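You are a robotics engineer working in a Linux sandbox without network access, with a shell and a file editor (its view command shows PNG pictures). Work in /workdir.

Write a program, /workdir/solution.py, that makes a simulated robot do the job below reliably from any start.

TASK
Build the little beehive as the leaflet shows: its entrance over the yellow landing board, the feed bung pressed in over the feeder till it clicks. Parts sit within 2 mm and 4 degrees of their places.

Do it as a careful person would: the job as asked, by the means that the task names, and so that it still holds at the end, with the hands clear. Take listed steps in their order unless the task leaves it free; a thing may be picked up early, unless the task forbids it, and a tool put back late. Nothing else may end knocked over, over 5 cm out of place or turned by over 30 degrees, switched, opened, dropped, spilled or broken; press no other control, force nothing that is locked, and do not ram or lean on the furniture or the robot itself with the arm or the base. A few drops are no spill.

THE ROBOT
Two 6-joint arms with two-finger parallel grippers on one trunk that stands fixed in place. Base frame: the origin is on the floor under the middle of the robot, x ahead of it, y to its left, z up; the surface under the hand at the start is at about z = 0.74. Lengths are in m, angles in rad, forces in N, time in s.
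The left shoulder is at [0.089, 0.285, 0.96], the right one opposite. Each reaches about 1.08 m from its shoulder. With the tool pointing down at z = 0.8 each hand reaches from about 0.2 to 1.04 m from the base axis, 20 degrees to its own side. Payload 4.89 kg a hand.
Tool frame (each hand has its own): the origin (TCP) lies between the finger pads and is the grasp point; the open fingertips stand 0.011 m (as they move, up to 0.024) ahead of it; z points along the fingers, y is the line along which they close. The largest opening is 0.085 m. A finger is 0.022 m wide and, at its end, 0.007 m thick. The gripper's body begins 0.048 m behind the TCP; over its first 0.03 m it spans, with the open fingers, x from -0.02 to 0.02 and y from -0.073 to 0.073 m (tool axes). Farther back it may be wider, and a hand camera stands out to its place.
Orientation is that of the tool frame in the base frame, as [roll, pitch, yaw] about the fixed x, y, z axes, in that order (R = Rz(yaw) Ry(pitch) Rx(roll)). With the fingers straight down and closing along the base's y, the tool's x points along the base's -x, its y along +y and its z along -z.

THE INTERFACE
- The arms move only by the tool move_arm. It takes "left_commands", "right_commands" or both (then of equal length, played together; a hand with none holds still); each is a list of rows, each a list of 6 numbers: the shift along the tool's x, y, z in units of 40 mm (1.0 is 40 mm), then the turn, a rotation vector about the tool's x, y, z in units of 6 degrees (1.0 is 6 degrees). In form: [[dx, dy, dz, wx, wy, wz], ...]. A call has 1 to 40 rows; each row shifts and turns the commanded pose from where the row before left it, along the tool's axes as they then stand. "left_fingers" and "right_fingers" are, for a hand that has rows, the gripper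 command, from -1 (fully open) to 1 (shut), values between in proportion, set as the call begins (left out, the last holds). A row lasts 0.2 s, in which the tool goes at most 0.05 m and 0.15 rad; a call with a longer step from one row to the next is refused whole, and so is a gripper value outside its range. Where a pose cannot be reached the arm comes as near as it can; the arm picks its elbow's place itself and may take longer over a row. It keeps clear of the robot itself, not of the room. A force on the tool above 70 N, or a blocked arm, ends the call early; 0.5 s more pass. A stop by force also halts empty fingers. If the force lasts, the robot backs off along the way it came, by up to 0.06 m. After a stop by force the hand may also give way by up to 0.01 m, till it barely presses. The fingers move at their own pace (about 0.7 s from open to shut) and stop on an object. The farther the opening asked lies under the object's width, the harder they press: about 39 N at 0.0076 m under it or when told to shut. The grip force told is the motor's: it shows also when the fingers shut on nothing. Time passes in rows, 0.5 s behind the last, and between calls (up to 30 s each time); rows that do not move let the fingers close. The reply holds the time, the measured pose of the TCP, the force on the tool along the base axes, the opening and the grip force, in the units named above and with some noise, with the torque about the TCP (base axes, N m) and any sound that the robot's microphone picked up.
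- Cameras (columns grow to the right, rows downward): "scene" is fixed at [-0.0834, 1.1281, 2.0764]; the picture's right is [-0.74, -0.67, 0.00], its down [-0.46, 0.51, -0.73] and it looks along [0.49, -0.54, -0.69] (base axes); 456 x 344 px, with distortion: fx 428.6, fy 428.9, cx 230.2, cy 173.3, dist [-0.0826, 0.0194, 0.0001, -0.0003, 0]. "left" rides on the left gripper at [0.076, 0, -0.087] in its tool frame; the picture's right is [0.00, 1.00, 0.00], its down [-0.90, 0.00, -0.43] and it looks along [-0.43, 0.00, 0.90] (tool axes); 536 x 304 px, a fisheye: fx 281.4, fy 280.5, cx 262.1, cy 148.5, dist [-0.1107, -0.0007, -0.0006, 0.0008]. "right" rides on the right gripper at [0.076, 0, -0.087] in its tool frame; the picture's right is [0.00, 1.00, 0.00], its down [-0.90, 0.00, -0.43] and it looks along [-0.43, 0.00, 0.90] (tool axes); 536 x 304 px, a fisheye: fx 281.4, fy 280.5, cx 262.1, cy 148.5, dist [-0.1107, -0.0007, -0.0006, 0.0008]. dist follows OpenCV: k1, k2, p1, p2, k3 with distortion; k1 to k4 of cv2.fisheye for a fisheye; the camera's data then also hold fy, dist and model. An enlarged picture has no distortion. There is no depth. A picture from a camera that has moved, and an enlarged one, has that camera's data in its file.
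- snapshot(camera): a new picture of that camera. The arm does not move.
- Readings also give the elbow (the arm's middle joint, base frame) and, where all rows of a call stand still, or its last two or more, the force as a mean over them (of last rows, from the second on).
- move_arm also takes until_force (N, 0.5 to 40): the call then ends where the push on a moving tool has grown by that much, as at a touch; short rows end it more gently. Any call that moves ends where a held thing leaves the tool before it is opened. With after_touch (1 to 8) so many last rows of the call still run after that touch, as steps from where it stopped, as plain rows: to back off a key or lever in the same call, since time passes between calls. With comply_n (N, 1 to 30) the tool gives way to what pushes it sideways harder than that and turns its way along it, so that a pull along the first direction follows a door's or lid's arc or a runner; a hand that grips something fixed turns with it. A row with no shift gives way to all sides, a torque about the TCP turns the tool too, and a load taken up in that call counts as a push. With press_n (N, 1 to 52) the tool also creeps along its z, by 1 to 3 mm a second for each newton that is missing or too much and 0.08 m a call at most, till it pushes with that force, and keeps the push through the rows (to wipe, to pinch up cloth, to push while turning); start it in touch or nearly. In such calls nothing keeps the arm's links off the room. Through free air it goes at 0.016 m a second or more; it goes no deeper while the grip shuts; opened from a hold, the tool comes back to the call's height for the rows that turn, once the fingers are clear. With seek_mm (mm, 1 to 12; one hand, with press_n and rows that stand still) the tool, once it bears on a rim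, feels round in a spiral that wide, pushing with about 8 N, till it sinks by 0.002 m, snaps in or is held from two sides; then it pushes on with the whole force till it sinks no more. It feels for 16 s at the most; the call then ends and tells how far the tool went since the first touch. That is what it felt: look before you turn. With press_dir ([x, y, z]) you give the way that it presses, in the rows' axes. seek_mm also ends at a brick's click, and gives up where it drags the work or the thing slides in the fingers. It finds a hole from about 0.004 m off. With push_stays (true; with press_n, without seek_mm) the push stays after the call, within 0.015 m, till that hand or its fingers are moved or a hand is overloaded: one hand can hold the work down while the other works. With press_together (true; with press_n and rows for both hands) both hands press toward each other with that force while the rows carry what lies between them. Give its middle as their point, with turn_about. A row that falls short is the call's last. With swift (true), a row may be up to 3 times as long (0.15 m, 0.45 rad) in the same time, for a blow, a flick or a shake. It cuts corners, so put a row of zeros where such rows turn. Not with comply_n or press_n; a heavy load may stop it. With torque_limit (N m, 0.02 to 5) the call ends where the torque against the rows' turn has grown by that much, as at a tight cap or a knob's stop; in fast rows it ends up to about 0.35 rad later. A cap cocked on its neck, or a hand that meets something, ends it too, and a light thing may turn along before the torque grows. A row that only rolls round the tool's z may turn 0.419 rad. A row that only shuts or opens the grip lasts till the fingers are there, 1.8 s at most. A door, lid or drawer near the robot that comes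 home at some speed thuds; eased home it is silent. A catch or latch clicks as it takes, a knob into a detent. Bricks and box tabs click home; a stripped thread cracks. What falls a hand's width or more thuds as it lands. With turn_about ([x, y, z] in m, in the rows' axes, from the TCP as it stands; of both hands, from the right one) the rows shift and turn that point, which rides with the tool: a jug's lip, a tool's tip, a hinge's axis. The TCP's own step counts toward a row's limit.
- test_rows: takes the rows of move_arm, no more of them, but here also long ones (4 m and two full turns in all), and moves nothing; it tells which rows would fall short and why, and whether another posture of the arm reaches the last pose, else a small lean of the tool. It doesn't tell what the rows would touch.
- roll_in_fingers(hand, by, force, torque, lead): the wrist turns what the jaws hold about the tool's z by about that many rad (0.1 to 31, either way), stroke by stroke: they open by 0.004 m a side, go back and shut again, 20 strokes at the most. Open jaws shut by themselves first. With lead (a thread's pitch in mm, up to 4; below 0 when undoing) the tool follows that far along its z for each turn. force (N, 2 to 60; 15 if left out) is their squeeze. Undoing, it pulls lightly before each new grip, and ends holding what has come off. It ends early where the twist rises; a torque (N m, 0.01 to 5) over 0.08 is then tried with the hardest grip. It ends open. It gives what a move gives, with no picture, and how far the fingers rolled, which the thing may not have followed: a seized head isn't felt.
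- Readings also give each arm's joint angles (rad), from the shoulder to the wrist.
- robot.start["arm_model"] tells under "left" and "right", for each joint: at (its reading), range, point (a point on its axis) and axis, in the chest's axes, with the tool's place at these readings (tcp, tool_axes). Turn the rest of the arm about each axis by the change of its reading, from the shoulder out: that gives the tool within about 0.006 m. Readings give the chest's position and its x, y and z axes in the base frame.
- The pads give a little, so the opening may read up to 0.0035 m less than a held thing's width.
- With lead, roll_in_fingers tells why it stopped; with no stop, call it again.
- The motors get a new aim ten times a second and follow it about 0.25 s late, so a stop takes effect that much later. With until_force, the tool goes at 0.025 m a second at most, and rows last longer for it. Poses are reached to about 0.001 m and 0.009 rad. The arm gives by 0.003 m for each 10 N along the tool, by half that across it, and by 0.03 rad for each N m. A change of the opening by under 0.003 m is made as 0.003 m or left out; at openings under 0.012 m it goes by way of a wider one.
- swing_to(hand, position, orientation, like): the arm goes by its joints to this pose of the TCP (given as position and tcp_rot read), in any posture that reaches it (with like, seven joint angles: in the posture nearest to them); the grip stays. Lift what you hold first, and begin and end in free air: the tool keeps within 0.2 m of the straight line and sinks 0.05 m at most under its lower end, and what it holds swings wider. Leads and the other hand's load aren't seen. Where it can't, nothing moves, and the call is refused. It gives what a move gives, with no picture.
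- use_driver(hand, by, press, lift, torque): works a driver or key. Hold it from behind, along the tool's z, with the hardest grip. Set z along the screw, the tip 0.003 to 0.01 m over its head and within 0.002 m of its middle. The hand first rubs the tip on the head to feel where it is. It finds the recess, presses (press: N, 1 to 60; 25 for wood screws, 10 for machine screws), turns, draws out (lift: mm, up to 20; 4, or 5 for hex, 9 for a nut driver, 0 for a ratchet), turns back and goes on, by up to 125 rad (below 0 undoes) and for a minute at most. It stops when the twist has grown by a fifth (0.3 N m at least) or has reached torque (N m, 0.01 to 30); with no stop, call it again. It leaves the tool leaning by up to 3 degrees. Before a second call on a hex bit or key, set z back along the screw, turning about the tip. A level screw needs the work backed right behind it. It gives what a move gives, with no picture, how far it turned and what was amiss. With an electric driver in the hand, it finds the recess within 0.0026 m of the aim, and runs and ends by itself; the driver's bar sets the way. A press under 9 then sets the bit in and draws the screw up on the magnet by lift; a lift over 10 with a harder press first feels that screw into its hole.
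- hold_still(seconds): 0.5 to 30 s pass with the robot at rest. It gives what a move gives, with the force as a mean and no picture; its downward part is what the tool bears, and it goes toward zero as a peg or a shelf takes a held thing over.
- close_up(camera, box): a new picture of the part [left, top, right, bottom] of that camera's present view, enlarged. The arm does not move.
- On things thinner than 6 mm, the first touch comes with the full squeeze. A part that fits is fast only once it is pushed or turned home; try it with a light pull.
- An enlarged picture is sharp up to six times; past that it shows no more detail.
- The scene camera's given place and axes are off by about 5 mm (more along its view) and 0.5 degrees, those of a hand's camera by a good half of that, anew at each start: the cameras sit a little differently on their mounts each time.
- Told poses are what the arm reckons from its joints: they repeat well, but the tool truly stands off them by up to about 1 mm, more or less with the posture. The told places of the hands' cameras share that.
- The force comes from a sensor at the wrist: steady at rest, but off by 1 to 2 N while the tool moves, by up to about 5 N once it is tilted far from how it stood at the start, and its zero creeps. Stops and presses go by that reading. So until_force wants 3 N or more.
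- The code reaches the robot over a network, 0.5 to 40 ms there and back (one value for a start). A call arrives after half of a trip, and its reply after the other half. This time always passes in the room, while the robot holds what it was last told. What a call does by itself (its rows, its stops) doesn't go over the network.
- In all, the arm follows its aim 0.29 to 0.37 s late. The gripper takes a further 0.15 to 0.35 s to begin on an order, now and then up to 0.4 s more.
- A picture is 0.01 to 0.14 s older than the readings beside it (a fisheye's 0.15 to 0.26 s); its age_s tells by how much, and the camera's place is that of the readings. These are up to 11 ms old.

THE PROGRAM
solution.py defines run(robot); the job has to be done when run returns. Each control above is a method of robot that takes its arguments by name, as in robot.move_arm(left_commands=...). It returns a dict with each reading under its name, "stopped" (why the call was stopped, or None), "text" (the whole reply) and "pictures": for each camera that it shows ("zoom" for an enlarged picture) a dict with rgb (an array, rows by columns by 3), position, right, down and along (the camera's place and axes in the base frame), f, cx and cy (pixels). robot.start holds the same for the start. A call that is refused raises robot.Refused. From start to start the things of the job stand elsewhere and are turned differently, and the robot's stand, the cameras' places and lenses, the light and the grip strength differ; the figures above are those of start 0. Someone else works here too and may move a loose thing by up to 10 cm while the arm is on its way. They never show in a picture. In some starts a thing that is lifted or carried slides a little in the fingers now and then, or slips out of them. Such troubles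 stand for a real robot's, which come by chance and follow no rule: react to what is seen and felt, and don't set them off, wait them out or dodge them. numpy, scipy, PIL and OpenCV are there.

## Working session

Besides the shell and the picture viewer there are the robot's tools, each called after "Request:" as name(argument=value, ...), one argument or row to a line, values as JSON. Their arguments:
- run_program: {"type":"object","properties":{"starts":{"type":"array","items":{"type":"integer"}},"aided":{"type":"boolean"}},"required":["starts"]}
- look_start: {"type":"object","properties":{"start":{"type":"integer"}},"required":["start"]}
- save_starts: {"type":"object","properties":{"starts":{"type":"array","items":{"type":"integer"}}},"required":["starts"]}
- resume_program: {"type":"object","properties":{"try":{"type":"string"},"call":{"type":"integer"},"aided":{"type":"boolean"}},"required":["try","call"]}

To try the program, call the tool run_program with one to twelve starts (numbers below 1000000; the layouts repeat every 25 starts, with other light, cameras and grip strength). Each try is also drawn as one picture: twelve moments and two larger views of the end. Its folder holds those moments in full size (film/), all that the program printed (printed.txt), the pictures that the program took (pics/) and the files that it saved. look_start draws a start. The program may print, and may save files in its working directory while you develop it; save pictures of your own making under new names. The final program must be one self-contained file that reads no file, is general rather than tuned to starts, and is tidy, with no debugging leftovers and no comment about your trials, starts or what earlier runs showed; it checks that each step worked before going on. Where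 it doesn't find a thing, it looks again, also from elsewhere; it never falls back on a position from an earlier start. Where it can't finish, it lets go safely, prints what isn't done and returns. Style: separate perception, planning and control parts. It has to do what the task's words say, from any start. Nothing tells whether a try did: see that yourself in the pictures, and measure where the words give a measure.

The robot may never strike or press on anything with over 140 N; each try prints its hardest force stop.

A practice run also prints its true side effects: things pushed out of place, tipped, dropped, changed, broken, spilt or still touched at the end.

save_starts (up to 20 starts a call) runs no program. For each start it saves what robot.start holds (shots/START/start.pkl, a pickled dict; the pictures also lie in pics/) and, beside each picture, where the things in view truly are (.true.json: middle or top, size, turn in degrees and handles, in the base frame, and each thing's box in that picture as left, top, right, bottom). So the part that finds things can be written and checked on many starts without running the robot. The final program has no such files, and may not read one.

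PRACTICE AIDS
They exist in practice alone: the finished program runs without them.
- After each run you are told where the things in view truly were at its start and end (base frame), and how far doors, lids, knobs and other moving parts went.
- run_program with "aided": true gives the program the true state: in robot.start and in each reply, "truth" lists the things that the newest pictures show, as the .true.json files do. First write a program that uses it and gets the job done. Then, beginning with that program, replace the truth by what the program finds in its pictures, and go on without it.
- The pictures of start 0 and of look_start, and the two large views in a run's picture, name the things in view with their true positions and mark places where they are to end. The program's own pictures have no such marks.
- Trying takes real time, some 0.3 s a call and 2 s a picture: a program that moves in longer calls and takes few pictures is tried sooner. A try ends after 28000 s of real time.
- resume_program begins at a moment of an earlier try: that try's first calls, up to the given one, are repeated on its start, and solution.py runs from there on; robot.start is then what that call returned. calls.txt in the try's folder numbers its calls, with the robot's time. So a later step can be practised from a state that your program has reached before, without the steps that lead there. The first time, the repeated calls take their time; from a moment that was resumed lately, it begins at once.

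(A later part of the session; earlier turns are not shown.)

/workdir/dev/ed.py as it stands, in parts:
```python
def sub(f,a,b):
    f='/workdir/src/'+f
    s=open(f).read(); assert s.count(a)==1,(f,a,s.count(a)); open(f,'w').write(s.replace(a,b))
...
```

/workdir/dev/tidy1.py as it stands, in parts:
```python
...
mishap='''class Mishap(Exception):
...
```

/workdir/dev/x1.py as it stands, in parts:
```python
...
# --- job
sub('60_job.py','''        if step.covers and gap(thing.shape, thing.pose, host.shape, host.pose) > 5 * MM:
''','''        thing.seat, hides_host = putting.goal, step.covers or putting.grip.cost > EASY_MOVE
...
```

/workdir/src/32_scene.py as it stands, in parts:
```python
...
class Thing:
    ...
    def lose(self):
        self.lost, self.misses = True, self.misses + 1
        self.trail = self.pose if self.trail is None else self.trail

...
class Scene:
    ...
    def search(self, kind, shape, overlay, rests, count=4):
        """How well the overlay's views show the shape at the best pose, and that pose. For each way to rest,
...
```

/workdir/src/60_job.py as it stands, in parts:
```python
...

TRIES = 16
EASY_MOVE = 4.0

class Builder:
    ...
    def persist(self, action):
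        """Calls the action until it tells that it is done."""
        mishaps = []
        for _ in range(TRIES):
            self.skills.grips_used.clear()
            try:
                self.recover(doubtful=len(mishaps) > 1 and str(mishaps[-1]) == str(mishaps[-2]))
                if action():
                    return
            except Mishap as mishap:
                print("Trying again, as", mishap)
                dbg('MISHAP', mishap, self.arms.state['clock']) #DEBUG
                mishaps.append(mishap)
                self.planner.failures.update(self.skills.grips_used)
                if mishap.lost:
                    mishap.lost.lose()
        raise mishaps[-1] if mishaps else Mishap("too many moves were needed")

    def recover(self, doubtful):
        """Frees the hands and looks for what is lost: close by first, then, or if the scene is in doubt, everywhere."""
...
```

```bash
cd /workdir; cat src/32_scene.py
```

```text
# ======================================================================================
# Perception: where everything is
# ======================================================================================

WORK_AREA = np.array([0.54, -0.68]), np.array([1.2, 0.68])
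BACK_AREA = np.array([0.9, -0.5]), np.array([1.18, 0.5])
TABLE_RIM, WALL_BEYOND_TABLE = 0.035, 0.1
CLEAR_MATCH, PLAIN_MATCH, GOOD_MATCH, FAIR_MATCH, POOR_MATCH = 0.33, 0.26, 0.22, 0.135, 0.1
FALL_REACH = 0.12


class Thing:
    """A part or an obstacle. A part is `loose` until it is `built` into the hive. A `lost` thing has to be
    looked for; `misses` counts how often that was so, `trail` is where it was last known to be, and `seat` where
    it was being taken. A `faint` one was seen only badly and from afar."""

    def __init__(self, kind, place=None):
        self.kind, self.shape, self.pose = kind, copy.copy(kind.shape), place
        self.built, self.lost, self.faint = False, place is None, False
        self.misses, self.trail, self.seat = 0, None, None

    def lose(self):
        self.lost, self.misses = True, self.misses + 1
        self.trail = self.pose if self.trail is None else self.trail

    @property
    def least_match(self):
        """The match that confirms it where it is expected. A thing that keeps getting lost just shows badly."""
        return max(FAIR_MATCH - 0.02 * self.misses, 0.08)

    @property
    def least_new_match(self):
        """The match that close pictures have to give where it is not expected."""
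        return self.least_match + 0.08

    @property
    def loose(self):
        return bool(self.kind.grips) and not self.built


def match(shape, place, views):
    """How well the pictures show the shape at this pose; GOOD_MATCH or more where they do."""
    return edge_quality(shape, place, views) * np.sqrt(colour_match(shape, place, views))


def is_there(shape, place, views, least):
    """Whether close pictures show a thing at a pose where it is expected, with at least that match.
    What glare and deep shade do to its colours and edges is forgiven."""
    edges = max(edge_quality(shape, place, views, spread * MM) for spread in (0.5, 1.3))
    return edges * np.sqrt(max(colour_match(shape, place, views), 0.25)) > least


def fit_resting(kind, shape, start, views, leeway=STANDING):
    """Fits a part that rests on the table or on something. One that doesn't stand upright may also lean."""
    spin = 0.001 if kind.turns == ROUND else 1
    if leans(start):
        hinge = unit(np.cross(UP, start[:3, 2]))
        axes = np.c_[hinge, np.cross(UP, hinge), UP]
        return fit_pose(shape, start, views, leeway_of((7, 7, 5), (12, 5 * spin, 8)), axes=axes)
    return fit_pose(shape, start, views, leeway * [1, 1, 1, 1, 1, spin], start[:3, 3])


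def fit_askew(kind, shape, start, views):
    """Fits a part of which it isn't known what it rests on."""
    spin = 0.01 if kind.turns == ROUND else 5
    return fit_pose(shape, start, views, leeway_of((5, 5, 6), (7, 7, spin)), axes=start[:3, :3])


def plainest(shape, places, views):
    """The match and the pose of the first of the places, unless a later one shows clearly better."""
    best = (-np.inf, None)
    for place in places:
        quality = match(shape, place, views)
        if quality > 1.07 * best[0] + 0.025:
            best = (quality, place)
    return best


def refit(kind, shape, start, views):
    """Fits a resting part near where it was or else a little way off. Returns the match and the pose."""
    places = [fit_resting(kind, shape, start, views, leeway) for leeway in (STANDING_NEAR, STANDING)]
    if kind.tips:
        places += [fit_resting(kind, shape, start @ pose([0, along, 0]), views) for along in (-0.018, 0.018)]
    return plainest(shape, places, views)


def settled(shape, place):
    """The pose made level and put on the table, if it is all but that already."""
    upright = place[:3, 2] * np.sign(place[2, 2])
    if upright[2] < np.cos(2.5 * DEG) or abs(height_over_table(shape, place)) > 4 * MM:
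        return place
    level = nudged(place, np.r_[0, 0, 0, np.cross(upright, UP)], apply(place, shape.centre))
    return shifted(level, -height_over_table(shape, level) * UP)


def spun(shape, place, angle):
    """The pose turned about the upright through the shape's middle, or through its origin if it stands."""
    pivot = apply(place, shape.centre) if leans(place) else place[:3, 3]
    return nudged(place, np.array([0, 0, 0, 0, 0, angle]), pivot)


def fits_near(kind, shape, guess, views, ways=None):
    """Matches and poses of a resting part fitted near the guess, spun in so many ways, or in two if that matters."""
    angles = np.linspace(0, 2 * np.pi, ways or (2 if kind.turns == 1 else 1), endpoint=False)
    places = [fit_resting(kind, shape, spun(shape, guess, angle), views) for angle in angles if views]
    return [(match(shape, place, views), place) for place in places]


def fits_tipped(shape, upright, views):
    """Matches and poses of a board or a frame that has tipped about its foot, by any angle."""
    axes, fits = rot_z(np.arctan2(-upright[0, 1], upright[1, 1])), []
    heights = {0.011, max(0.011, height_over_table(shape, upright) - 0.011)}
    for lean, slid, height in itertools.product(np.arange(-108, 109, 12) * DEG, (-0.012, 0.012), heights):
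        start = pose(upright[:3, 3] + slid * axes[:, 0], axes @ rot_y(lean))
        start = shifted(start, (height - height_over_table(shape, start)) * UP)
        place = fit_pose(shape, start, views, leeway_of((14, 8, 13), (2, 7, 4)), axes=axes)
        fits.append((match(shape, place, views), place))
    return fits


def stands_in(rack, shape, place):
    return (tilt_of(place) < 10 * DEG and gap(RACK, rack.pose, shape, place) < MM
            and height_over_table(shape, place) < 12 * MM)


def clearest(views, shape, place, count=3):
    """The views that show most of the shape, and from the most nearly above."""
    corners = apply(place, shape.corners)
    ranked = sorted(views, key=lambda view: view.slant(corners.mean(0)) - view.sees(corners, skip=shape).mean())
    return [view for view in ranked[:count] if view.sees(corners, skip=shape).any()]


def calibrate_cameras(views):
    """Learns how the hands' cameras sit and how they see the table, from pictures of the whole table."""
    for hand in HANDS:
        own = [view for view in views if view.hand == hand]
        locate_camera(own)
        own[0].source.table_tone = table_tone(own)
    overlay, standing = Overlay(views, *WORK_AREA), []
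    for kind in (HIVE_BODY, HIVE_ROOF, CROWN_BOARD, HIVE_FLOOR, FRAME_RACK):
        shape = FULL_RACK if kind is FRAME_RACK else kind.shape
        guesses = overlay.candidates(shape, kind.rests[0], np.arange(0, 360 / kind.turns, 5) * DEG, 6)
        free = [guess for guess in guesses if all(gap(shape, guess, *other) > -0.01 for other in standing)]
        standing += [[shape, guess] for guess in free[:1]]
    aim_cameras(standing, views)


class Scene:
    """The things on the table as last seen, the table's outline and the wall on the right."""

    def __init__(self):
        self.things = []
        self.table = None
        self.wall_y = -np.inf

    def of(self, kind):
        return [thing for thing in self.things if thing.kind is kind]

    @property
    def known(self):
        return [thing for thing in self.things if thing.built or not thing.lost]

    def veil(self, views, without=()):
        """Tells the views what may hide something in them."""
        for view in views:
            view.hidden = view.hidden[:1] + [(thing.shape, thing.pose) for thing in self.known if thing not in without]
        return views

    @property
    def missing(self):
        return [thing for thing in self.things if thing.lost and thing.kind.grips]

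    def is_free(self, shape, place, overlap=4 * MM):
        return all(gap(shape, place, other.shape, other.pose, 0) > -overlap
                   for other in self.known if other.shape is not shape)

    def is_borne(self, shape, place):
        """Whether the table or a thing is close under the shape."""
        return height_over_table(shape, place) < 10 * MM or not self.is_free(shape, shifted(place, -8 * MM * UP), 0)

    def fallen(self, shape, place):
        """Where the shape lands if it drops straight down."""
        while height_over_table(shape, place) > MM and self.is_free(shape, shifted(place, -MM * UP), 0.8 * MM):
            place = shifted(place, -MM * UP)
        return place

    def landing_heights(self, shape, trail):
        """The heights over the table at which the shape may have come to lie near the trail."""
        starts = [shifted(trail, [x, y, 0]) for x, y in itertools.product((-0.02, 0, 0.02), repeat=2)]
        heights = [height_over_table(shape, self.fallen(shape, s)) for s in starts if self.is_free(shape, s)]
        for other in self.known:
            corners = apply(other.pose, other.shape.corners)
            if np.linalg.norm((corners.mean(0) - trail[:3, 3])[:2]) < FALL_REACH + other.shape.radius:
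                heights.append(corners[:, 2].max() - TABLE_Z)
        kept = [0.0]
        for height in sorted(heights):
            kept += [height] if kept[-1] + 5 * MM < height < height_over_table(shape, trail) + 0.03 else []
        return kept

    def guesses(self, kind, shape, overlay, rest, count):
        """Free poses at which the overlay shows something like the shape, lying like `rest`:
        up to `count` over the table and up to two beyond what is known of it."""
        turns = 1 if leans(rest) else kind.turns
        yaws = np.arange(0, 1 if turns == ROUND else 360 / turns, 5) * DEG
        found = overlay.candidates(shape, rest, yaws, 15 * count)
        for side, most in ((True, count), (False, 2)):
            yield from itertools.islice((place for place in found if self.over_table(shape, place) == side
                                         and self.is_free(shape, place) and self.is_borne(shape, place)), most)

    def search(self, kind, shape, overlay, rests, count=4):
        """How well the overlay's views show the shape at the best pose, and that pose. For each way to rest,
        about `count` likely places are tried. What seems to be beyond the table counts half."""
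        best = (0.0, None)
        for rest in rests:
            for guess in self.guesses(kind, shape, overlay, rest, count):
                for quality, place in fits_near(kind, shape, guess, clearest(overlay.views, shape, guess)):
                    best = max(best, (quality if self.over_table(shape, place) else quality / 2, place), key=first)
                if best[0] > CLEAR_MATCH:
                    break
        return best

    def search_fallen(self, thing, views, trail):
        """How well close pictures show a thing that may have landed anyhow near the trail, and its pose."""
        kind, shape = thing.kind, thing.shape
        middle, straight_down = apply(trail, shape.centre)[:2], self.fallen(shape, trail)
        overlay = Overlay(self.veil(views, [thing]), middle - FALL_REACH, middle + FALL_REACH, masked=False)

        def batches():
            yield fits_near(kind, shape, straight_down, views) + fits_at(0.0, kind.rests + kind.tumbles)
            if kind.tips:
                yield fits_tipped(shape, straight_down, views)
            heights = self.landing_heights(shape, trail)
            yield from (fits_at(height, kind.rests + kind.tumbles) for height in heights[1:])
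            if kind.tips:
                yield from (fits_at(height, tipped(shape, Y, (22, 45, 67))) for height in heights)

        def fits_at(height, rests):
            guesses = (self.guesses(kind, shape, overlay, lying(shape, rest[:3, :3], height), 2) for rest in rests)
            return [fit for guess in itertools.chain(*guesses) for fit in fits_near(kind, shape, guess, views)]

        fits = []
        for batch in batches():
            fits = sorted(fits + [fit for fit in batch if self.is_free(shape, fit[1], 8 * MM)], key=first, reverse=True)
            if fits and fits[0][0] > CLEAR_MATCH:
                break
        if fits and leans(fits[0][1]):
            fits = sorted(fits + fits_near(kind, shape, fits[0][1], views, 4), key=first, reverse=True)
        places = [place for _, place in fits[:3]] or [straight_down]
        places = places[:1] + [fit_askew(kind, shape, place, views) for place in places]
        if thing.seat is not None and np.linalg.norm(apply(thing.seat, shape.centre)[:2] - middle) < FALL_REACH:
            places.insert(0, fit_resting(kind, shape, thing.seat, views, STANDING_NEAR))
        dbg(f'  fallen {kind.name}', np.round([q for q, _ in fits[:6]], 2), np.round([match(shape, p, views) for p in places], 2)) #DEBUG
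        quality, place = plainest(shape, places, views)
        return quality, settled(shape, place)

    def update(self, thing, views, may_have_moved=False):
        """Fits a resting thing anew, and searches around if it may have moved. Tells whether it was found."""
        kind, shape = thing.kind, thing.shape
        quality, place = refit(kind, shape, thing.pose, self.veil(views))
        if may_have_moved and quality < CLEAR_MATCH:
            if thing.misses:
                other, elsewhere = self.search_fallen(thing, views, shifted(thing.pose, 5 * MM * UP))
            else:
                middle = apply(thing.pose, shape.centre)[:2]
                overlay = Overlay(self.veil(views, [thing]), middle - FALL_REACH, middle + FALL_REACH)
                other, elsewhere = self.search(kind, shape, overlay, kind.rests + kind.tumbles)
            if other > max(1.15 * quality, thing.least_new_match):
                turned = [elsewhere] if leans(elsewhere) else kind.alike(elsewhere)
                quality, place = other, min(turned, key=lambda p: turn_between(p, thing.pose))
        dbg_fit('update', thing, place, views, quality) #DEBUG
        if quality > thing.least_match:
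            self.shift(thing, place)
        return quality > thing.least_match

    def shift(self, thing, place):
        """Takes the thing's new pose over, also for what is built together with it."""
        change = place @ inverse(thing.pose)
        for other in self.things:
            if other is thing or (other.built and thing.built):
                other.pose = change @ other.pose

    def take_stock(self, views):
        """Finds the things in pictures of the whole table. Tells whether that worked."""
        self.things, self.table = [], None
        calibrate_cameras(self.veil(views))
        overlay = Overlay(views, *WORK_AREA)
        self.things = [Thing(kind) for kind in (HIVE_BODY, HIVE_ROOF, CROWN_BOARD, HIVE_FLOOR)]
        for thing in self.things:
            self.locate(thing, overlay, count=2)
        self.veil(views)
        quality, rack = self.search(FRAME_RACK, FULL_RACK, overlay, FRAME_RACK.rests)
        if quality < FAIR_MATCH:
            self.things = []
            return False
        self.things.append(Thing(FRAME_RACK, rack))
        self.things += [Thing(kind, rack @ pose([x * MM, 0, RACK_BED * MM])) for kind, x in RACK_SLOTS]
        self.table = self._table_outline(overlay)
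        for kind in (FONDANT_FEEDER, MESH_SCREEN, FEED_BUNG, CELL_PLUG, ENTRANCE_SLIDE, BUNG_BLOCK):
            self.things.append(Thing(kind))
            self.locate(self.things[-1], overlay, count=3 if kind is ENTRANCE_SLIDE else 6)
        feet = Overlay(views, *BACK_AREA, 0.23).candidates(LEAFLET_FOOT, np.eye(4), np.arange(-20, 21, 2) * DEG, 6)
        self.things += [Thing(LEAFLET_STAND, foot) for foot in feet if self.is_free(LEAFLET, foot)][:1]
        self.table = self._table_outline(overlay)
        self.wall_y = self.table[:, 0, 1].min() - WALL_BEYOND_TABLE
        return True

    def locate(self, thing, overlay, better_than=FAIR_MATCH, count=4):
        """Searches the overlay for a thing that stands by itself or, once it has been missed, lies anyhow."""
        self.veil(overlay.views)
        rests = thing.kind.rests + (thing.kind.tumbles if thing.misses else [])
        quality, place = self.search(thing.kind, thing.shape, overlay, rests, count)
        dbg(f'  locate {thing.kind.name} q{quality:.2f} (needs {better_than:.2f})', None if place is None else place[:3, 3].round(3)) #DEBUG
        if quality > better_than:
            thing.pose, thing.lost, thing.built, thing.faint = place, False, False, quality < PLAIN_MATCH

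    def revise(self, views):
        """Checks the things against new pictures of the whole table, and searches for those that have moved."""
        floor, rack = self.of(HIVE_FLOOR)[0], self.of(FRAME_RACK)[0]
        if floor.built:
            self._revise_group(floor, [thing for thing in self.things if thing.built], views)
        self._revise_group(rack, [thing for thing in self.known if stands_in(rack, thing.shape, thing.pose)], views)
        needed = {}
        for thing in self.known:
            if thing.kind not in (LEAFLET_STAND, FRAME_RACK) and (thing.lost or not thing.built):
                best_views = clearest(self.veil(views), thing.shape, thing.pose)
                quality, place = refit(thing.kind, thing.shape, thing.pose, best_views)
                if quality < GOOD_MATCH:
                    needed[thing] = GOOD_MATCH + quality / 2
                elif not thing.built:
                    thing.pose = place
        needed.update({thing: FAIR_MATCH for thing in self.things if thing not in self.known})
        overlay = Overlay(self.veil(views, needed), *WORK_AREA)
        for thing, quality in needed.items():
            self.locate(thing, overlay, quality)
        for thing in self.known:
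            thing.lost = False

    def _revise_group(self, base, members, views):
        """Finds things anew that move together with their base."""
        whole = joined([(thing.shape, (inverse(base.pose) @ thing.pose)[:3, 3] / MM) for thing in members])
        everything, self.things = self.things, [thing for thing in self.things if thing not in members]
        quality, place = refit(base.kind, whole, base.pose, clearest(self.veil(views), whole, base.pose))
        if quality < GOOD_MATCH:
            other, elsewhere = self.search(base.kind, whole, Overlay(views, *WORK_AREA), [np.eye(4)])
            quality, place = (other, elsewhere) if other > 1.3 * quality else (quality, place)
        self.things, base.lost = everything, False
        dbg(f'  group {base.kind.name} q{quality:.2f} moved', ((place - base.pose)[:3, 3] / MM).round(1)) #DEBUG
        if quality > 0.8 * GOOD_MATCH:
            change = place @ inverse(base.pose)
            for thing in members:
                thing.pose = change @ thing.pose

    def _table_outline(self, overlay):
        """The convex outline of the things and of the bare top around them."""
        bare = cv2.GaussianBlur(overlay.colour(0, "table"), (0, 0), 1.5) > 115
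        bare = cv2.morphologyEx(bare.astype(np.uint8), cv2.MORPH_OPEN, np.ones((7, 7)))
        corners = np.vstack([apply(thing.pose, thing.shape.corners)[:, :2] for thing in self.known])
        among = np.zeros_like(bare)
        cv2.fillConvexPoly(among, cv2.convexHull(np.ascontiguousarray(overlay.cells_of(corners)[:, ::-1])), 1)
        _, labels = cv2.connectedComponents(bare)
        top = np.isin(labels, labels[(cv2.dilate(among, np.ones((1, 41))) & bare) > 0])
        return cv2.convexHull(np.vstack([corners, overlay.points_of(np.argwhere(top))]).astype(np.float32))

    def within_table(self, point):
        """How far the point is inside the table's outline."""
        return cv2.pointPolygonTest(self.table, (float(point[0]), float(point[1])), True)

    def over_table(self, shape, place):
        return self.table is None or self.within_table(apply(place, shape.centre)) > -TABLE_RIM

    def exposure(self, point):
        """From 0 to 1, how likely a thing dropped over the point is to end up off the table."""
        return np.clip(1 - self.within_table(point) / FALL_REACH, 0, 1)

    def on_table(self, shape, place, margin):
        return all(self.within_table(corner) > margin for corner in apply(place, shape.corners))
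```

```bash
cd /workdir/runs; python3 - <<'E'
import glob,re,collections
rows=[]
for f in sorted(glob.glob('02[3-9]_start*/printed.txt')+glob.glob('03*_start*/printed.txt')):
    t=open(f).read()
    c=collections.Counter(re.findall(r"as (?:there is no way to move )?the ([a-z ]+?)(?: slipped| is not| doesn't show| doesn't sit| is stuck|\n)",t))
    if c: rows.append((max(c.values()),'built' if 'is built' in t else 'FAILED',f.split('/')[0],c.most_common(1)))
for r in sorted(rows,reverse=True)[:25]: print(r)
E
cat ../src/50_arms.py | sed -n 1,112p
```

```text
(16, 'FAILED', '032_start97', [('cell plug', 16)])
(10, 'built', '031_start90', [('wax frame', 10)])
(10, 'FAILED', '031_start92', [('body', 10)])
(9, 'FAILED', '031_start95', [('mesh screen', 9)])
(8, 'built', '031_start96', [('division board', 8)])
(8, 'built', '031_start89', [('entrance slide', 8)])
(8, 'built', '031_start87', [('wax frame', 8)])
(8, 'FAILED', '031_start88', [('cell plug', 8)])
(8, 'FAILED', '027_start61', [('fingers missed the wax frame', 8)])
(6, 'FAILED', '027_start69', [('feeder', 6)])
(5, 'built', '031_start94', [('feeder', 5)])
(3, 'FAILED', '028_start69', [('tool got', 3)])
(2, 'built', '032_start103', [('fingers met something on their way to the entrance slide', 2)])
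(2, 'built', '031_start93', [('mesh screen', 2)])
(2, 'built', '024_start57', [('body has moved', 2)])
(2, 'built', '024_start51', [('fingers missed the entrance slide', 2)])
(2, 'built', '023_start70', [('wax frame', 2)])
(1, 'built', '032_start98', [('entrance slide needs another grip', 1)])
(1, 'built', '032_start104', [('feeder', 1)])
(1, 'built', '032_start102', [('floor', 1)])
(1, 'built', '031_start91', [('mesh screen', 1)])
(1, 'built', '030_start86', [('fingers missed the floor', 1)])
(1, 'built', '030_start85', [('fingers missed the feed bung', 1)])
(1, 'built', '030_start84', [('roof', 1)])
(1, 'built', '030_start81', [('entrance slide needs another grip', 1)])
# ======================================================================================
# Control: the arms
# ======================================================================================

MOST_ROWS = 40


class Mishap(Exception):
    """Something went wrong that a new look and a new try may mend. `lost` is a thing to look for then."""

    def __init__(self, text, lost=None):
        super().__init__(text)
        self.lost = lost


def rows_through(poses):
    steps = [inverse(a) @ b for a, b in zip(poses, poses[1:])]
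    return [np.r_[s[:3, 3] / 0.04, rot_vector(s[:3, :3]) / (6 * DEG)].tolist() for s in steps]


class Arms:
    """The robot's calls in terms of poses."""

    def __init__(self, robot):
        self.robot, self.state = robot, robot.start
        self.cameras = {hand: Camera() for hand in HANDS}
        self.aim = {hand: self.tool(hand) for hand in HANDS}
        self.settled = True
        self.clicks = 0

    def _call(self, control, **arguments):
        try:
            return control(**arguments)
        except self.robot.Refused as refusal:
            raise Mishap(f"the robot refused a call ({refusal})") from refusal

    def tool(self, hand):
        rotation = Rotation.from_euler("xyz", self.state[hand + "_tcp_rot"])
        return pose(self.state[hand + "_position"], rotation.as_matrix())

    def opening(self, hand):
        return self.state[hand + "_opening"]

    def force(self, hand):
        return np.array(self.state[hand + "_force"])

    def follow(self, paths, widths=None, **options):
        """Plays a list of poses for each hand in paths. Returns why it was stopped, or None."""
        count = max(map(len, paths.values()))
        paths = {hand: poses + poses[-1:] * (count - len(poses)) for hand, poses in paths.items()}
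        options.update({hand + "_fingers": float(np.clip(1 - 2 * width / WIDEST, -1, 1))
                        for hand, width in (widths or {}).items()})
        for done in range(0, count, MOST_ROWS):
            chunk = {hand: [self.aim[hand]] + poses[done:done + MOST_ROWS] for hand, poses in paths.items()}
            rows = {hand + "_commands": rows_through(poses) for hand, poses in chunk.items()}
            self.state = self._call(self.robot.move_arm, **rows, **options)
            self.settled = False
            self.clicks += any(sound in str(self.state.get("heard")) for sound in ("snap", "click"))
            dbg_call(self, chunk, options) #DEBUG
            for hand, poses in chunk.items():
                self._update_aim(hand, poses)
            if self.state["stopped"]:
                break
        return self.state["stopped"]

    def _update_aim(self, hand, poses):
        """Keeps track of the commanded pose, from which the next rows count."""
        tool, aim = self.tool(hand), poses[-1]
        if self.state["stopped"]:
            passed = [blend(a, b, s) for a, b in zip(poses, poses[1:]) for s in np.linspace(0, 1, 21)]
            aim = min(passed, key=lambda p: distance(p, tool) + 0.05 * turn_between(p, tool))
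        pressing = np.linalg.norm(self.force(hand)) > 7
        if not pressing and (distance(aim, tool) > 2 * MM or turn_between(aim, tool) > 0.014):
            aim = tool
        self.aim[hand] = aim

    def move(self, hand, *targets, step=0.04, width=None, **options):
        """Goes through the targets on straight lines."""
        poses = [self.aim[hand]]
        for target in targets:
            if len(poses) == 1 or distance(poses[-1], target) + turn_between(poses[-1], target) > 1e-6:
                poses += poses[1:][-1:] + glide(hand, poses[-1], target, step, min(0.12, max(4 * step, 0.03)))
        return self.follow({hand: poses[1:]}, None if width is None else {hand: width}, **options)

    def move_both(self, targets, width=None):
        return self.follow({hand: glide(hand, self.aim[hand], target) for hand, target in targets.items()},
                           width and dict.fromkeys(targets, width))

    def set_fingers(self, hand, width):
        self.follow({hand: [self.aim[hand]] * 2}, {hand: width})
        return self.opening(hand)

    def picture(self, hand, points=None):
        """A picture from the hand's camera, enlarged to the points if there are any."""
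        if not self.settled:
            self.state, self.settled = self._call(self.robot.hold_still, seconds=0.5), True
        blank = self._view(hand, self.robot.start["pictures"][hand])
        rows, columns = blank.rgb.shape[:2]
        low, high = np.zeros(2), np.array([columns, rows])
        if points is not None:
            pixels = blank.project(points)
            low = np.clip(pixels.min(0) - 6, 0, high - 60)
            high = np.clip(pixels.max(0) + 6, low + 60, high)
        if high[0] - low[0] > rows:
            return self._view(hand, self._call(self.robot.snapshot, camera=hand)["pictures"][hand])
        box = [int(v) for v in np.r_[low, high]]
        return self._view(hand, self._call(self.robot.close_up, camera=hand, box=box)["pictures"]["zoom"])

    def _view(self, hand, picture):
        return View(picture, self.cameras[hand], hand, self.tool(hand), self.opening(hand))
```

```bash
cd /workdir/runs; python3 - <<'E'
import glob,re
for f in sorted(glob.glob('02[3-9]_start*/log.txt')+glob.glob('03*_start*/log.txt')):
    p=open(f.replace('log.txt','printed.txt')).read()
    run=best=0; seqs=[]
    for l in open(f):
        if re.search(r'#\d+ (held|grasped)',l) or 'slipped' in l:
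            if run>2: seqs.append(run)
            run=0
        if l.startswith('MISHAP'): run+=1
    if seqs or run>2: print(f,'built' if 'is built' in p else 'FAILED','recovered after',seqs,'last',run)
E
cd ..; sed -n 1,30p src/10_geometry.py; cat dev/ed.py
```

```text
024_start57/log.txt built recovered after [3] last 0
025_start59/log.txt FAILED recovered after [] last 7
027_start61/log.txt FAILED recovered after [] last 12
027_start69/log.txt FAILED recovered after [] last 12
031_start87/log.txt built recovered after [8] last 0
031_start88/log.txt FAILED recovered after [8, 7] last 1
031_start89/log.txt built recovered after [8, 5, 3] last 0
031_start90/log.txt built recovered after [8] last 0
031_start94/log.txt built recovered after [8] last 0
031_start95/log.txt FAILED recovered after [] last 8
031_start96/log.txt built recovered after [8] last 0
032_start97/log.txt FAILED recovered after [] last 14
"""Builds the little beehive of the leaflet with two arms.

The file has five parts: geometry, models of the parts, perception, planning and control.
Poses are 4x4 matrices in the base frame. The hive's frame has x along its long side towards the
feeder, y from the entrance to the back and z up.
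"""
import collections
import contextlib
import copy
import dataclasses
import functools
import itertools

import cv2
import numpy as np
from scipy.spatial.transform import Rotation

# ======================================================================================
# Geometry
# ======================================================================================

MM = 0.001
DEG = np.pi / 180
X, Y, Z = (1, 0, 0), (0, 1, 0), (0, 0, 1)
UP = np.array(Z, float)
TOOL_DOWN = np.diag([-1.0, 1.0, -1.0])
TABLE_Z = 0.74
HANDS = ("left", "right")


def sub(f,a,b):
    f='/workdir/src/'+f
    s=open(f).read(); assert s.count(a)==1,(f,a,s.count(a)); open(f,'w').write(s.replace(a,b))
def between(f,a,b,new):
    """replace from the start of a up to (not including) b"""
    f='/workdir/src/'+f
    s=open(f).read(); assert s.count(a)==1,(f,a,s.count(a)); i=s.index(a); j=s.index(b,i+1) if b else len(s)
    open(f,'w').write(s[:i]+new+s[j:])
```

```bash
cd /workdir/runs; for s in 87 90 94 96; do echo == $s; grep "MISHAP\|DROP" 031_start$s/log.txt | cut -c1-110 | head -16; done
```

```text
== 87
DROPPING mesh screen h65 [ 0.71 -0.4 ] 119.8
MISHAP the mesh screen slipped out of the fingers 124.8
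MISHAP the mesh screen doesn't go in 288.3
MISHAP the mesh screen doesn't go in 440.1
DROPPING body h135 [0.96 0.29] 586.4
MISHAP the body slipped out of the fingers 591.4
DROPPING entrance slide h108 [0.79 0.41] 704.0
MISHAP the entrance slide slipped out of the fingers 709.5
MISHAP the entrance slide doesn't sit in the fingers as it should 780.5
MISHAP the division board doesn't go in 1004.5
DROPPING wax frame h135 [0.66 0.17] 1276.2
MISHAP the wax frame slipped out of the fingers 1281.3
MISHAP the wax frame is not to be seen 1391.0
MISHAP the wax frame is not to be seen 1523.3
MISHAP the wax frame is not to be seen 1647.1
MISHAP the wax frame is not to be seen 1775.5
== 90
DROPPING mesh screen h38 [0.76 0.03] 154.2
MISHAP the mesh screen slipped out of the fingers 159.4
MISHAP the mesh screen doesn't go in 287.8
DROPPING division board h121 [0.79 0.17] 558.4
MISHAP the division board slipped out of the fingers 563.9
DROPPING wax frame h34 [0.78 0.22] 713.6
MISHAP the wax frame slipped out of the fingers 720.1
DROPPING wax frame h96 [0.74 0.23] 823.1
MISHAP the wax frame slipped out of the fingers 828.7
DROPPING wax frame h82 [0.72 0.26] 1021.1
MISHAP the wax frame slipped out of the fingers 1026.8
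MISHAP the wax frame is not to be seen 1134.8
MISHAP the wax frame is not to be seen 1251.5
MISHAP the wax frame is not to be seen 1369.0
MISHAP the wax frame is not to be seen 1492.1
MISHAP the wax frame is not to be seen 1608.5
== 94
DROPPING feeder h117 [0.62 0.24] 80.1
MISHAP the feeder slipped out of the fingers 85.7
DROPPING body h49 [0.97 0.22] 318.8
MISHAP the body slipped out of the fingers 324.2
DROPPING entrance slide h25 [0.88 0.36] 448.7
MISHAP the entrance slide slipped out of the fingers 455.5
MISHAP there is no way to move the feeder 630.7
MISHAP there is no way to move the feeder 676.5
MISHAP there is no way to move the feeder 775.7
MISHAP the feeder is not where it was 887.5
MISHAP the feeder has moved 956.0
MISHAP the feeder has moved 971.9
MISHAP the right hand fell short (None) 1025.5
MISHAP the right hand fell short (None) 1029.7
DROPPING wax frame h216 [0.77 0.  ] 1060.5
MISHAP the wax frame slipped out of the fingers 1066.1
== 96
DROPPING floor h59 [0.77 0.  ] 145.2
MISHAP the floor slipped out of the fingers 150.5
DROPPING mesh screen h47 [ 0.67 -0.03] 241.5
MISHAP the mesh screen slipped out of the fingers 246.6
MISHAP the entrance slide needs another grip 380.5
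DROPPING entrance slide h50 [0.63 0.57] 421.5
MISHAP the entrance slide slipped out of the fingers 427.2
DROPPING division board h141 [0.72 0.09] 553.1
MISHAP the division board slipped out of the fingers 558.2
MISHAP there is no way to move the division board 580.6
MISHAP there is no way to move the division board 608.4
MISHAP there is no way to move the division board 673.0
MISHAP there is no way to move the division board 740.3
MISHAP there is no way to move the division board 810.1
MISHAP there is no way to move the division board 878.0
MISHAP there is no way to move the division board 947.6
```

```bash
cd /workdir/dev; cat > y1.py <<'E'
from ed import *
sub('60_job.py','TRIES = 16\n','TRIES, SEARCHES = 16, 8\n')
sub('60_job.py','''                if mishap.lost:
                    mishap.lost.lose()
''','''                if mishap.lost:
                    mishap.lost.lose()
            if sum(bool(mishap.lost) for mishap in mishaps) >= SEARCHES:
                break
''')
sub('60_job.py','''"""Calls the action until it tells that it is done."""''','''"""Calls the action until it tells that it is done, or until the tries or the searches are used up."""''')
E
python3 y1.py; cd ..; cat src/10_geometry.py | sed -n 30,140p; cat src/20_shape.py src/21_parts.py
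```

```text
def first(pair):
    return pair[0]


def unit(v):
    return np.asarray(v, float) / np.linalg.norm(v)


def wrap(angle, period=2 * np.pi):
    return (angle + period / 2) % period - period / 2


def rot(vector):
    return cv2.Rodrigues(np.asarray(vector, float))[0]


def rot_x(angle):
    return rot([angle, 0, 0])


def rot_y(angle):
    return rot([0, angle, 0])


def rot_z(angle):
    return rot([0, 0, angle])


def rot_vector(matrix):
    return Rotation.from_matrix(matrix).as_rotvec()


def pose(position=(0, 0, 0), rotation=None):
    result = np.eye(4)
    result[:3, 3] = position
    if rotation is not None:
        result[:3, :3] = rotation
    return result


def flat_pose(x, y, yaw, z=TABLE_Z):
    return pose([x, y, z], rot_z(yaw))


def inverse(t):
    return np.linalg.inv(t)


def apply(t, points):
    return np.asarray(points, float) @ t[:3, :3].T + t[:3, 3]


def shifted(t, shift):
    """The pose moved along the base axes."""
    return pose(t[:3, 3] + shift, t[:3, :3])


def nudged(t, change, pivot=None):
    """The pose shifted by change[:3] and turned by change[3:] about the pivot, in outer axes."""
    pivot = t[:3, 3] if pivot is None else pivot
    turn = rot(change[3:])
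    return pose(pivot + turn @ (t[:3, 3] - pivot) + change[:3], turn @ t[:3, :3])


def yaw_of(t):
    return np.arctan2(t[1, 0], t[0, 0])


def tilt_of(t):
    return np.arccos(np.clip(t[2, 2], -1, 1))


def leans(t):
    """Whether the pose is neither upright nor upside down."""
    return abs(t[2, 2]) < np.cos(10 * DEG)


def turn_between(a, b):
    return np.linalg.norm(rot_vector(a[:3, :3].T @ b[:3, :3]))


def distance(a, b):
    return np.linalg.norm(a[:3, 3] - b[:3, 3])


def blend(a, b, share):
    turn = rot_vector(a[:3, :3].T @ b[:3, :3])
    return pose(a[:3, 3] + share * (b[:3, 3] - a[:3, 3]), a[:3, :3] @ rot(share * turn))


def box_corners(low, high):
    return np.array(list(itertools.product(*zip(low, high))))


def rays_hit_boxes(starts, ends, low, high):
    """Which of the segments from starts to ends pass through any of the boxes."""
    way = np.broadcast_to(ends, starts.shape) - starts
    way = np.where(np.abs(way) < 1e-9, 1e-9, way)
    enter, leave = 0.0, 1.0
    for k in range(3):
        a, b = ((side[:, k, None] - starts[:, k]) / way[:, k] for side in (low, high))
        enter, leave = np.maximum(enter, np.minimum(a, b)), np.minimum(leave, np.maximum(a, b))
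    return (enter < leave).any(0)


# ======================================================================================
# Models of the parts
# ======================================================================================


class Shape:
    """A part made of boxes (x0, x1, y0, y1, z0, z1, material) and upright cylinders
    (x, y, radius, z0, z1, material), with round holes (x, y, radius, z0, z1). All in mm."""

    def __init__(self, boxes=(), cylinders=(), holes=(), spacing=3.0):
        self.boxes = list(boxes)
        self.cylinders = [(np.array(c[:5]) * MM, c[5]) for c in cylinders]
        self.holes = [np.array(h) * MM for h in holes]
        self.box_low = np.array([b[0:6:2] for b in boxes], float).reshape(-1, 3) * MM
        self.box_high = np.array([b[1:6:2] for b in boxes], float).reshape(-1, 3) * MM
        self.box_material = [b[6] for b in boxes]
        lows, highs = list(self.box_low), list(self.box_high)
        for (x, y, r, z0, z1), _ in self.cylinders:
            for a, b in ((0.96, 0.25), (0.25, 0.96), (0.82, 0.55), (0.55, 0.82)):
                lows.append([x - a * r, y - b * r, z0])
                highs.append([x + a * r, y + b * r, z1])
        self.low, self.high = np.array(lows), np.array(highs)
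        self.corners = box_corners(self.low.min(0), self.high.max(0))
        self.centre = self.corners.mean(0)
        self.radius = np.linalg.norm(self.corners[0] - self.centre)
        self.spacing = spacing * MM

    def material_at(self, points):
        """The material at each point, '' in the air. Later boxes lie over earlier ones."""
        result = np.full(len(points), "", dtype="U8")
        for low, high, material in zip(self.box_low, self.box_high, self.box_material):
            result[((points > low) & (points < high)).all(1)] = material
        for (x, y, r, z0, z1), material in self.cylinders + [(h, "") for h in self.holes]:
            within = np.hypot(points[:, 0] - x, points[:, 1] - y) < r
            result[within & (points[:, 2] > z0) & (points[:, 2] < z1)] = material
        return result

    def _rims(self):
        """Points along all edges of the boxes, cylinders and holes, with the tangent and two directions across it."""
        axes = np.eye(3)
        for (low, high), k in itertools.product(zip(self.box_low, self.box_high), range(3)):
            i, j = (k + 1) % 3, (k + 2) % 3
            count = int((high[k] - low[k]) / self.spacing)
            along = low[k] + (np.arange(count) + 0.5) * (high[k] - low[k]) / max(count, 1)
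            for a, b, t in itertools.product((low[i], high[i]), (low[j], high[j]), along):
                yield a * axes[i] + b * axes[j] + t * axes[k], axes[k], axes[i], axes[j]
        for x, y, r, z0, z1 in [c for c, _ in self.cylinders] + self.holes:
            angles = np.linspace(0, 2 * np.pi, max(16, int(4 * np.pi * r / self.spacing)), endpoint=False)
            for z, angle in itertools.product((z0, z1), angles):
                out = np.array([np.cos(angle), np.sin(angle), 0])
                yield np.array([x, y, z]) + r * out, np.cross(UP, out), out, UP

    def edges(self):
        """Points and tangents along the creases and the borders between colours."""
        points, tangents, firsts, seconds = map(np.array, zip(*self._rims()))
        around = np.array([self.material_at(points + 0.05 * MM * (a * firsts + b * seconds))
                           for a, b in ((1, 1), (1, -1), (-1, -1), (-1, 1))])
        solid = around != ""
        flush = (solid.sum(0) == 2) & (solid[0] != solid[2])
        one_colour = ((around == np.sort(around, axis=0)[-1]) | ~solid).all(0)
        keep = np.flatnonzero(solid.any(0) & ~solid.all(0) & ~(flush & one_colour))
        grain = np.where(np.abs(tangents[keep]) > 0.999, 0.8 * self.spacing, 0.3 * MM)
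        keys = np.c_[np.round(points[keep] / grain), np.round(tangents[keep])]
        keep = keep[np.sort(np.unique(keys, axis=0, return_index=True)[1])]
        return points[keep], tangents[keep]

    def skin(self):
        """Points spread over the faces, with their normals and materials."""
        points, normals = [], []
        for (low, high), k, sign in itertools.product(zip(self.box_low, self.box_high), range(3), (-1, 1)):
            counts = np.maximum(1, ((high - low) / (2.5 * self.spacing)).astype(int))
            ticks = [low[i] + (np.arange(counts[i]) + 0.5) * (high[i] - low[i]) / counts[i] for i in range(3)]
            ticks[k] = [high[k] if sign > 0 else low[k]]
            points += itertools.product(*ticks)
            normals += [sign * np.eye(3)[k]] * (len(points) - len(normals))
        for ((x, y, r, z0, z1), _), angle in itertools.product(self.cylinders, np.arange(12) * np.pi / 6):
            out = np.array([np.cos(angle), np.sin(angle), 0])
            for share, z, normal in ((0.6, z1, UP), (0.6, z0, -UP), (1.0, (z0 + z1) / 2, out)):
                points.append(np.array([x, y, z]) + share * r * out)
                normals.append(normal)
        points, normals = np.array(points), np.array(normals)
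        materials = self.material_at(points - 0.05 * MM * normals)
        keep = (materials != "") & (self.material_at(points + 0.05 * MM * normals) == "")
        return points[keep], normals[keep], materials[keep]

    def patches(self, eye):
        """Points on the faces that are seen from the eye, and their materials."""
        points, normals, materials = self.skin
        sight = eye - points
        seen = (sight * normals).sum(1) > 0.3 * np.linalg.norm(sight, axis=1)
        seen[seen] = ~self.hides(points[seen], eye, -0.15 * MM)
        return points[seen], materials[seen]

    def outline(self, eye):
        """Edge points and their tangents that are seen from the eye, all in the part's frame."""
        points, tangents = [self.edges[0]], [self.edges[1]]
        for (x, y, r, z0, z1), _ in self.cylinders:
            away = np.hypot(eye[0] - x, eye[1] - y)
            if away > 1.5 * r:
                heights = np.arange(z0 + 1.5 * MM, z1 - MM, 1.5 * MM)
                for side in (-1, 1):
                    angle = np.arctan2(eye[1] - y, eye[0] - x) + side * np.arccos(r / away)
                    rim = np.array([x + r * np.cos(angle), y + r * np.sin(angle), 0])
                    points.append(rim + np.outer(heights, UP))
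                    tangents.append(np.tile(UP, (len(heights), 1)))
        points, tangents = np.vstack(points), np.vstack(tangents)
        seen = ~self.hides(points, eye, -0.15 * MM)
        return points[seen], tangents[seen]

    def hides(self, points, eye, margin=0.0):
        return rays_hit_boxes(points, eye, self.low - margin, self.high + margin)


def gap(a, place_a, b, place_b, enough=0.05):
    """About how far two shapes are apart, below 0 where they overlap. Only exact up to `enough`."""
    relative = inverse(place_a) @ place_b
    corners = apply(relative, b.corners)
    apart = np.maximum(corners.min(0) - a.high, a.low - corners.max(0)).max(1)
    near = apart < enough
    if not near.any():
        return apart.min()
    turn = relative[:3, :3]
    axes = np.vstack([np.eye(3), turn.T, np.cross(np.eye(3)[:, None], turn.T).reshape(9, 3)])
    lengths = np.linalg.norm(axes, axis=1)
    axes = (axes[lengths > 1e-3] / lengths[lengths > 1e-3, None]).T
    middle_a, middle_b = (a.low + a.high)[near] / 2 @ axes, apply(relative, (b.low + b.high) / 2) @ axes
    half_a, half_b = (a.high - a.low)[near] / 2 @ np.abs(axes), (b.high - b.low) / 2 @ np.abs(turn.T @ axes)
    return (np.abs(middle_a[:, None] - middle_b) - half_a[:, None] - half_b).max(2).min()


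def height_over_table(shape, place):
    """How far the shape's lowest point is over the table."""
    upward = place[2, :3]
    return np.minimum(shape.low * upward, shape.high * upward).sum(1).min() + place[2, 3] - TABLE_Z


def joined(parts):
    """One shape from the boxes of several; parts lists each shape with its offset in mm."""
    return Shape([(b[0] + x, b[1] + x, b[2] + y, b[3] + y, b[4] + z, b[5] + z, b[6])
                  for shape, (x, y, z) in parts for b in shape.boxes])


def mirrored(boxes, axis):
    """The boxes together with their mirror images along the axis."""
    images = [b[:2 * axis] + (-b[2 * axis + 1], -b[2 * axis]) + b[2 * axis + 2:] for b in boxes]
    return list(boxes) + images


FLOOR = Shape([(-97, 97, -67, 67, 0, 14, "wood"), (-91.5, -7.5, -105, -67, 0, 14, "yellow"),
               (-70, 18, -22, 22, 13, 14, "black"), (-84, -77, -54, 54, 14, 20, "wood"),
               (25.5, 84, -54, 54, 14, 20, "wood")] + mirrored([(-77, 25.5, 29.2, 54, 14, 20, "wood")], 1))
MESH = Shape([(-50, 50, -28, 28, 0, 4, "steel"), (-44, 44, -22, 22, 3, 4, "grid"), (-19, 19, -3, 3, 4, 18, "steel")])
BODY = Shape(mirrored([(85, 97, -67, 67, 0, 110, "blue")], 0)
             + mirrored([(-85, 85, 61.5, 67, 95, 110, "blue"), (-85, 85, 55, 67, 16, 95, "blue"),
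                         (-85, -71.5, 55, 61.5, 95, 110, "wood"), (-52.5, -35.5, 55, 61.5, 95, 110, "wood"),
                         (-16.5, 0.5, 55, 61.5, 95, 110, "wood"), (19.5, 85, 55, 61.5, 95, 110, "wood"),
                         (30.4, 34.2, 51, 55, 7, 104, "wood"), (41.8, 45.6, 51, 55, 7, 104, "wood")], 1)
             + [(-85, 85, 55, 67, 0, 16, "blue"), (-85, -67.5, -67, -55, 0, 16, "blue"),
                (-31.5, 85, -67, -55, 0, 16, "blue"),
                (-83.6, -77.3, -74, -67, 0, 51, "wood"), (-21.7, -15.4, -74, -67, 0, 51, "wood"),
                (-83.6, -71.3, -78, -74, 0, 50, "wood"), (-27.7, -15.4, -78, -74, 0, 50, "wood")])
SLIDE = Shape([(-27, 27, -3, 3, 0, 74, "red"), (-8.7, 8.7, -20, -3, 56, 74, "red")]
              + [(x - 0.9, x + 0.9, -3, 3, 4, 16, "slot") for x in np.linspace(-15, 15, 7)], spacing=2)
DIVISION = Shape([(-3, 3, -54, 54, 0, 97, "wood"), (-3, 3, -34, 34, 62, 90, "zinc")]
                 + mirrored([(-3, 3, 3, 29, z - 2.1, z + 2.1, "black") for z in (68, 76, 84)], 1), spacing=1.5)
FEEDER = Shape(mirrored([(16, 19, -52, 52, 3, 96, "white")], 0) + mirrored([(-16, 16, 49, 52, 3, 96, "white")], 1)
               + [(-16, 16, -3, 3, 76, 96, "white"), (-17.5, 17.5, -50.5, 50.5, 0, 3, "white")])
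FRAME = Shape([(-9, 9, -60.5, 60.5, 73, 81, "wood"), (-1, 1, -42, 42, 6, 73, "wax"), (-7.5, 7.5, -42, 42, 0, 6, "wood")]
              + mirrored([(-7.5, 7.5, 42, 48, 0, 73, "wood")], 1))
CROWN = Shape([(-97, 97, -67, 67, 4, 12, "wood"), (-84, 84, -54, 54, 0, 4, "wood"), (0, 12, -58, 58, 12, 30, "wood")]
              + mirrored([(88, 97, -58, 58, 12, 30, "wood")], 0) + mirrored([(-97, 97, 58, 67, 12, 30, "wood")], 1),
              holes=[(-44, 0, 7.2, -1, 12), (60.2, 0, 14.3, -1, 12)])
BUNG = Shape(cylinders=[(0, 0, 14, 0, 11, "wood"), (0, 0, 17.8, 11, 27, "brown")], spacing=2)
PLUG = Shape(cylinders=[(0, 0, 4.6, 0, 8, "wax"), (0, 0, 6.8, 8, 19, "wood"), (0, 0, 10.8, 19, 35, "orange")],
             spacing=2)
ROOF = Shape([(-106, 106, -76, 76, 0, 30, "green"), (-60, 60, -7, 7, 30, 48, "wood")])
RACK = Shape([(-107, 107, -48, 48, 0, 8, "wood")]
             + [(x - 3, x + 3, -50, 50, 8, 22, "wood")
                for x in (-104, -89, -61.5, -38.5, -15.5, 7.5, 30.5, 53.5, 80, 96)])
BLOCK = Shape([(-24, 24, -50, 50, 0, 24, "wood")],
              cylinders=[(0, 22, 14.6, 23, 24.1, "black"), (0, -28, 7.5, 23, 24.1, "black")])
LEAFLET_FOOT = Shape([(0, 8, -212, 212, 0, 1, "white")])
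LEAFLET = Shape([(25 * k, 200 - 25 * k, -212, 212, 0, 68 * (k + 1), "white") for k in range(4)])


WIDEST = 0.085


def fingertip_ahead(opening):
    """How far the fingertips stand ahead of the TCP; the fingers swing on links."""
    return np.sqrt(0.0575 ** 2 - (opening / 2 - 0.0055) ** 2) - 0.033


@functools.lru_cache(maxsize=None)
def _hand_shape(opening_mm, with_camera):
    half, tip = opening_mm / 2, fingertip_ahead(opening_mm * MM) / MM
    knuckle = max(half + 32, 64)
    finger = [(-11, 11, half, half + 7.5, tip - 38, tip), (-8, 8, half + 7.5, half + 13.5, tip - 38, tip - 6),
              (-13, 13, half + 1, half + 22, tip - 45, tip - 33), (-14, 14, half, half + 32, tip - 58, tip - 38),
              (-20, 20, half * 0.6, knuckle, -78, tip - 54)]
    trunk = [(-20, 20, -38, 38, -78, -50), (-38, 38, -45, 45, -142, -72), (-45, 45, -45, 45, -190, -142),
             (-60, 60, -60, 60, -305, -190)]
    camera = [(58, 104, -22, 22, -122, -78), (30, 70, -12, 12, -135, -100)] if with_camera else []
    return Shape([box + ("hand",) for box in mirrored(finger, 1) + trunk + camera])


def hand_shape(opening, with_camera=True):
    """The gripper and the wrist in the tool's frame."""
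    return _hand_shape(int(round(opening / MM)), with_camera)


OPEN_PADS = Shape(mirrored([(-10.8, 4, 42.9, 43.1, -22, 10.8, "hand"), (10.8, 11, 43.9, 49.4, -26.4, 8, "hand"),
                            (6.2, 11, 43.9, 49.4, -26.4, -26.2, "hand")], 1), spacing=1)
CAMERA_IN_TOOL = pose([0.076, 0, -0.087], rot_y(-25.5 * DEG) @ rot_z(90 * DEG))
```

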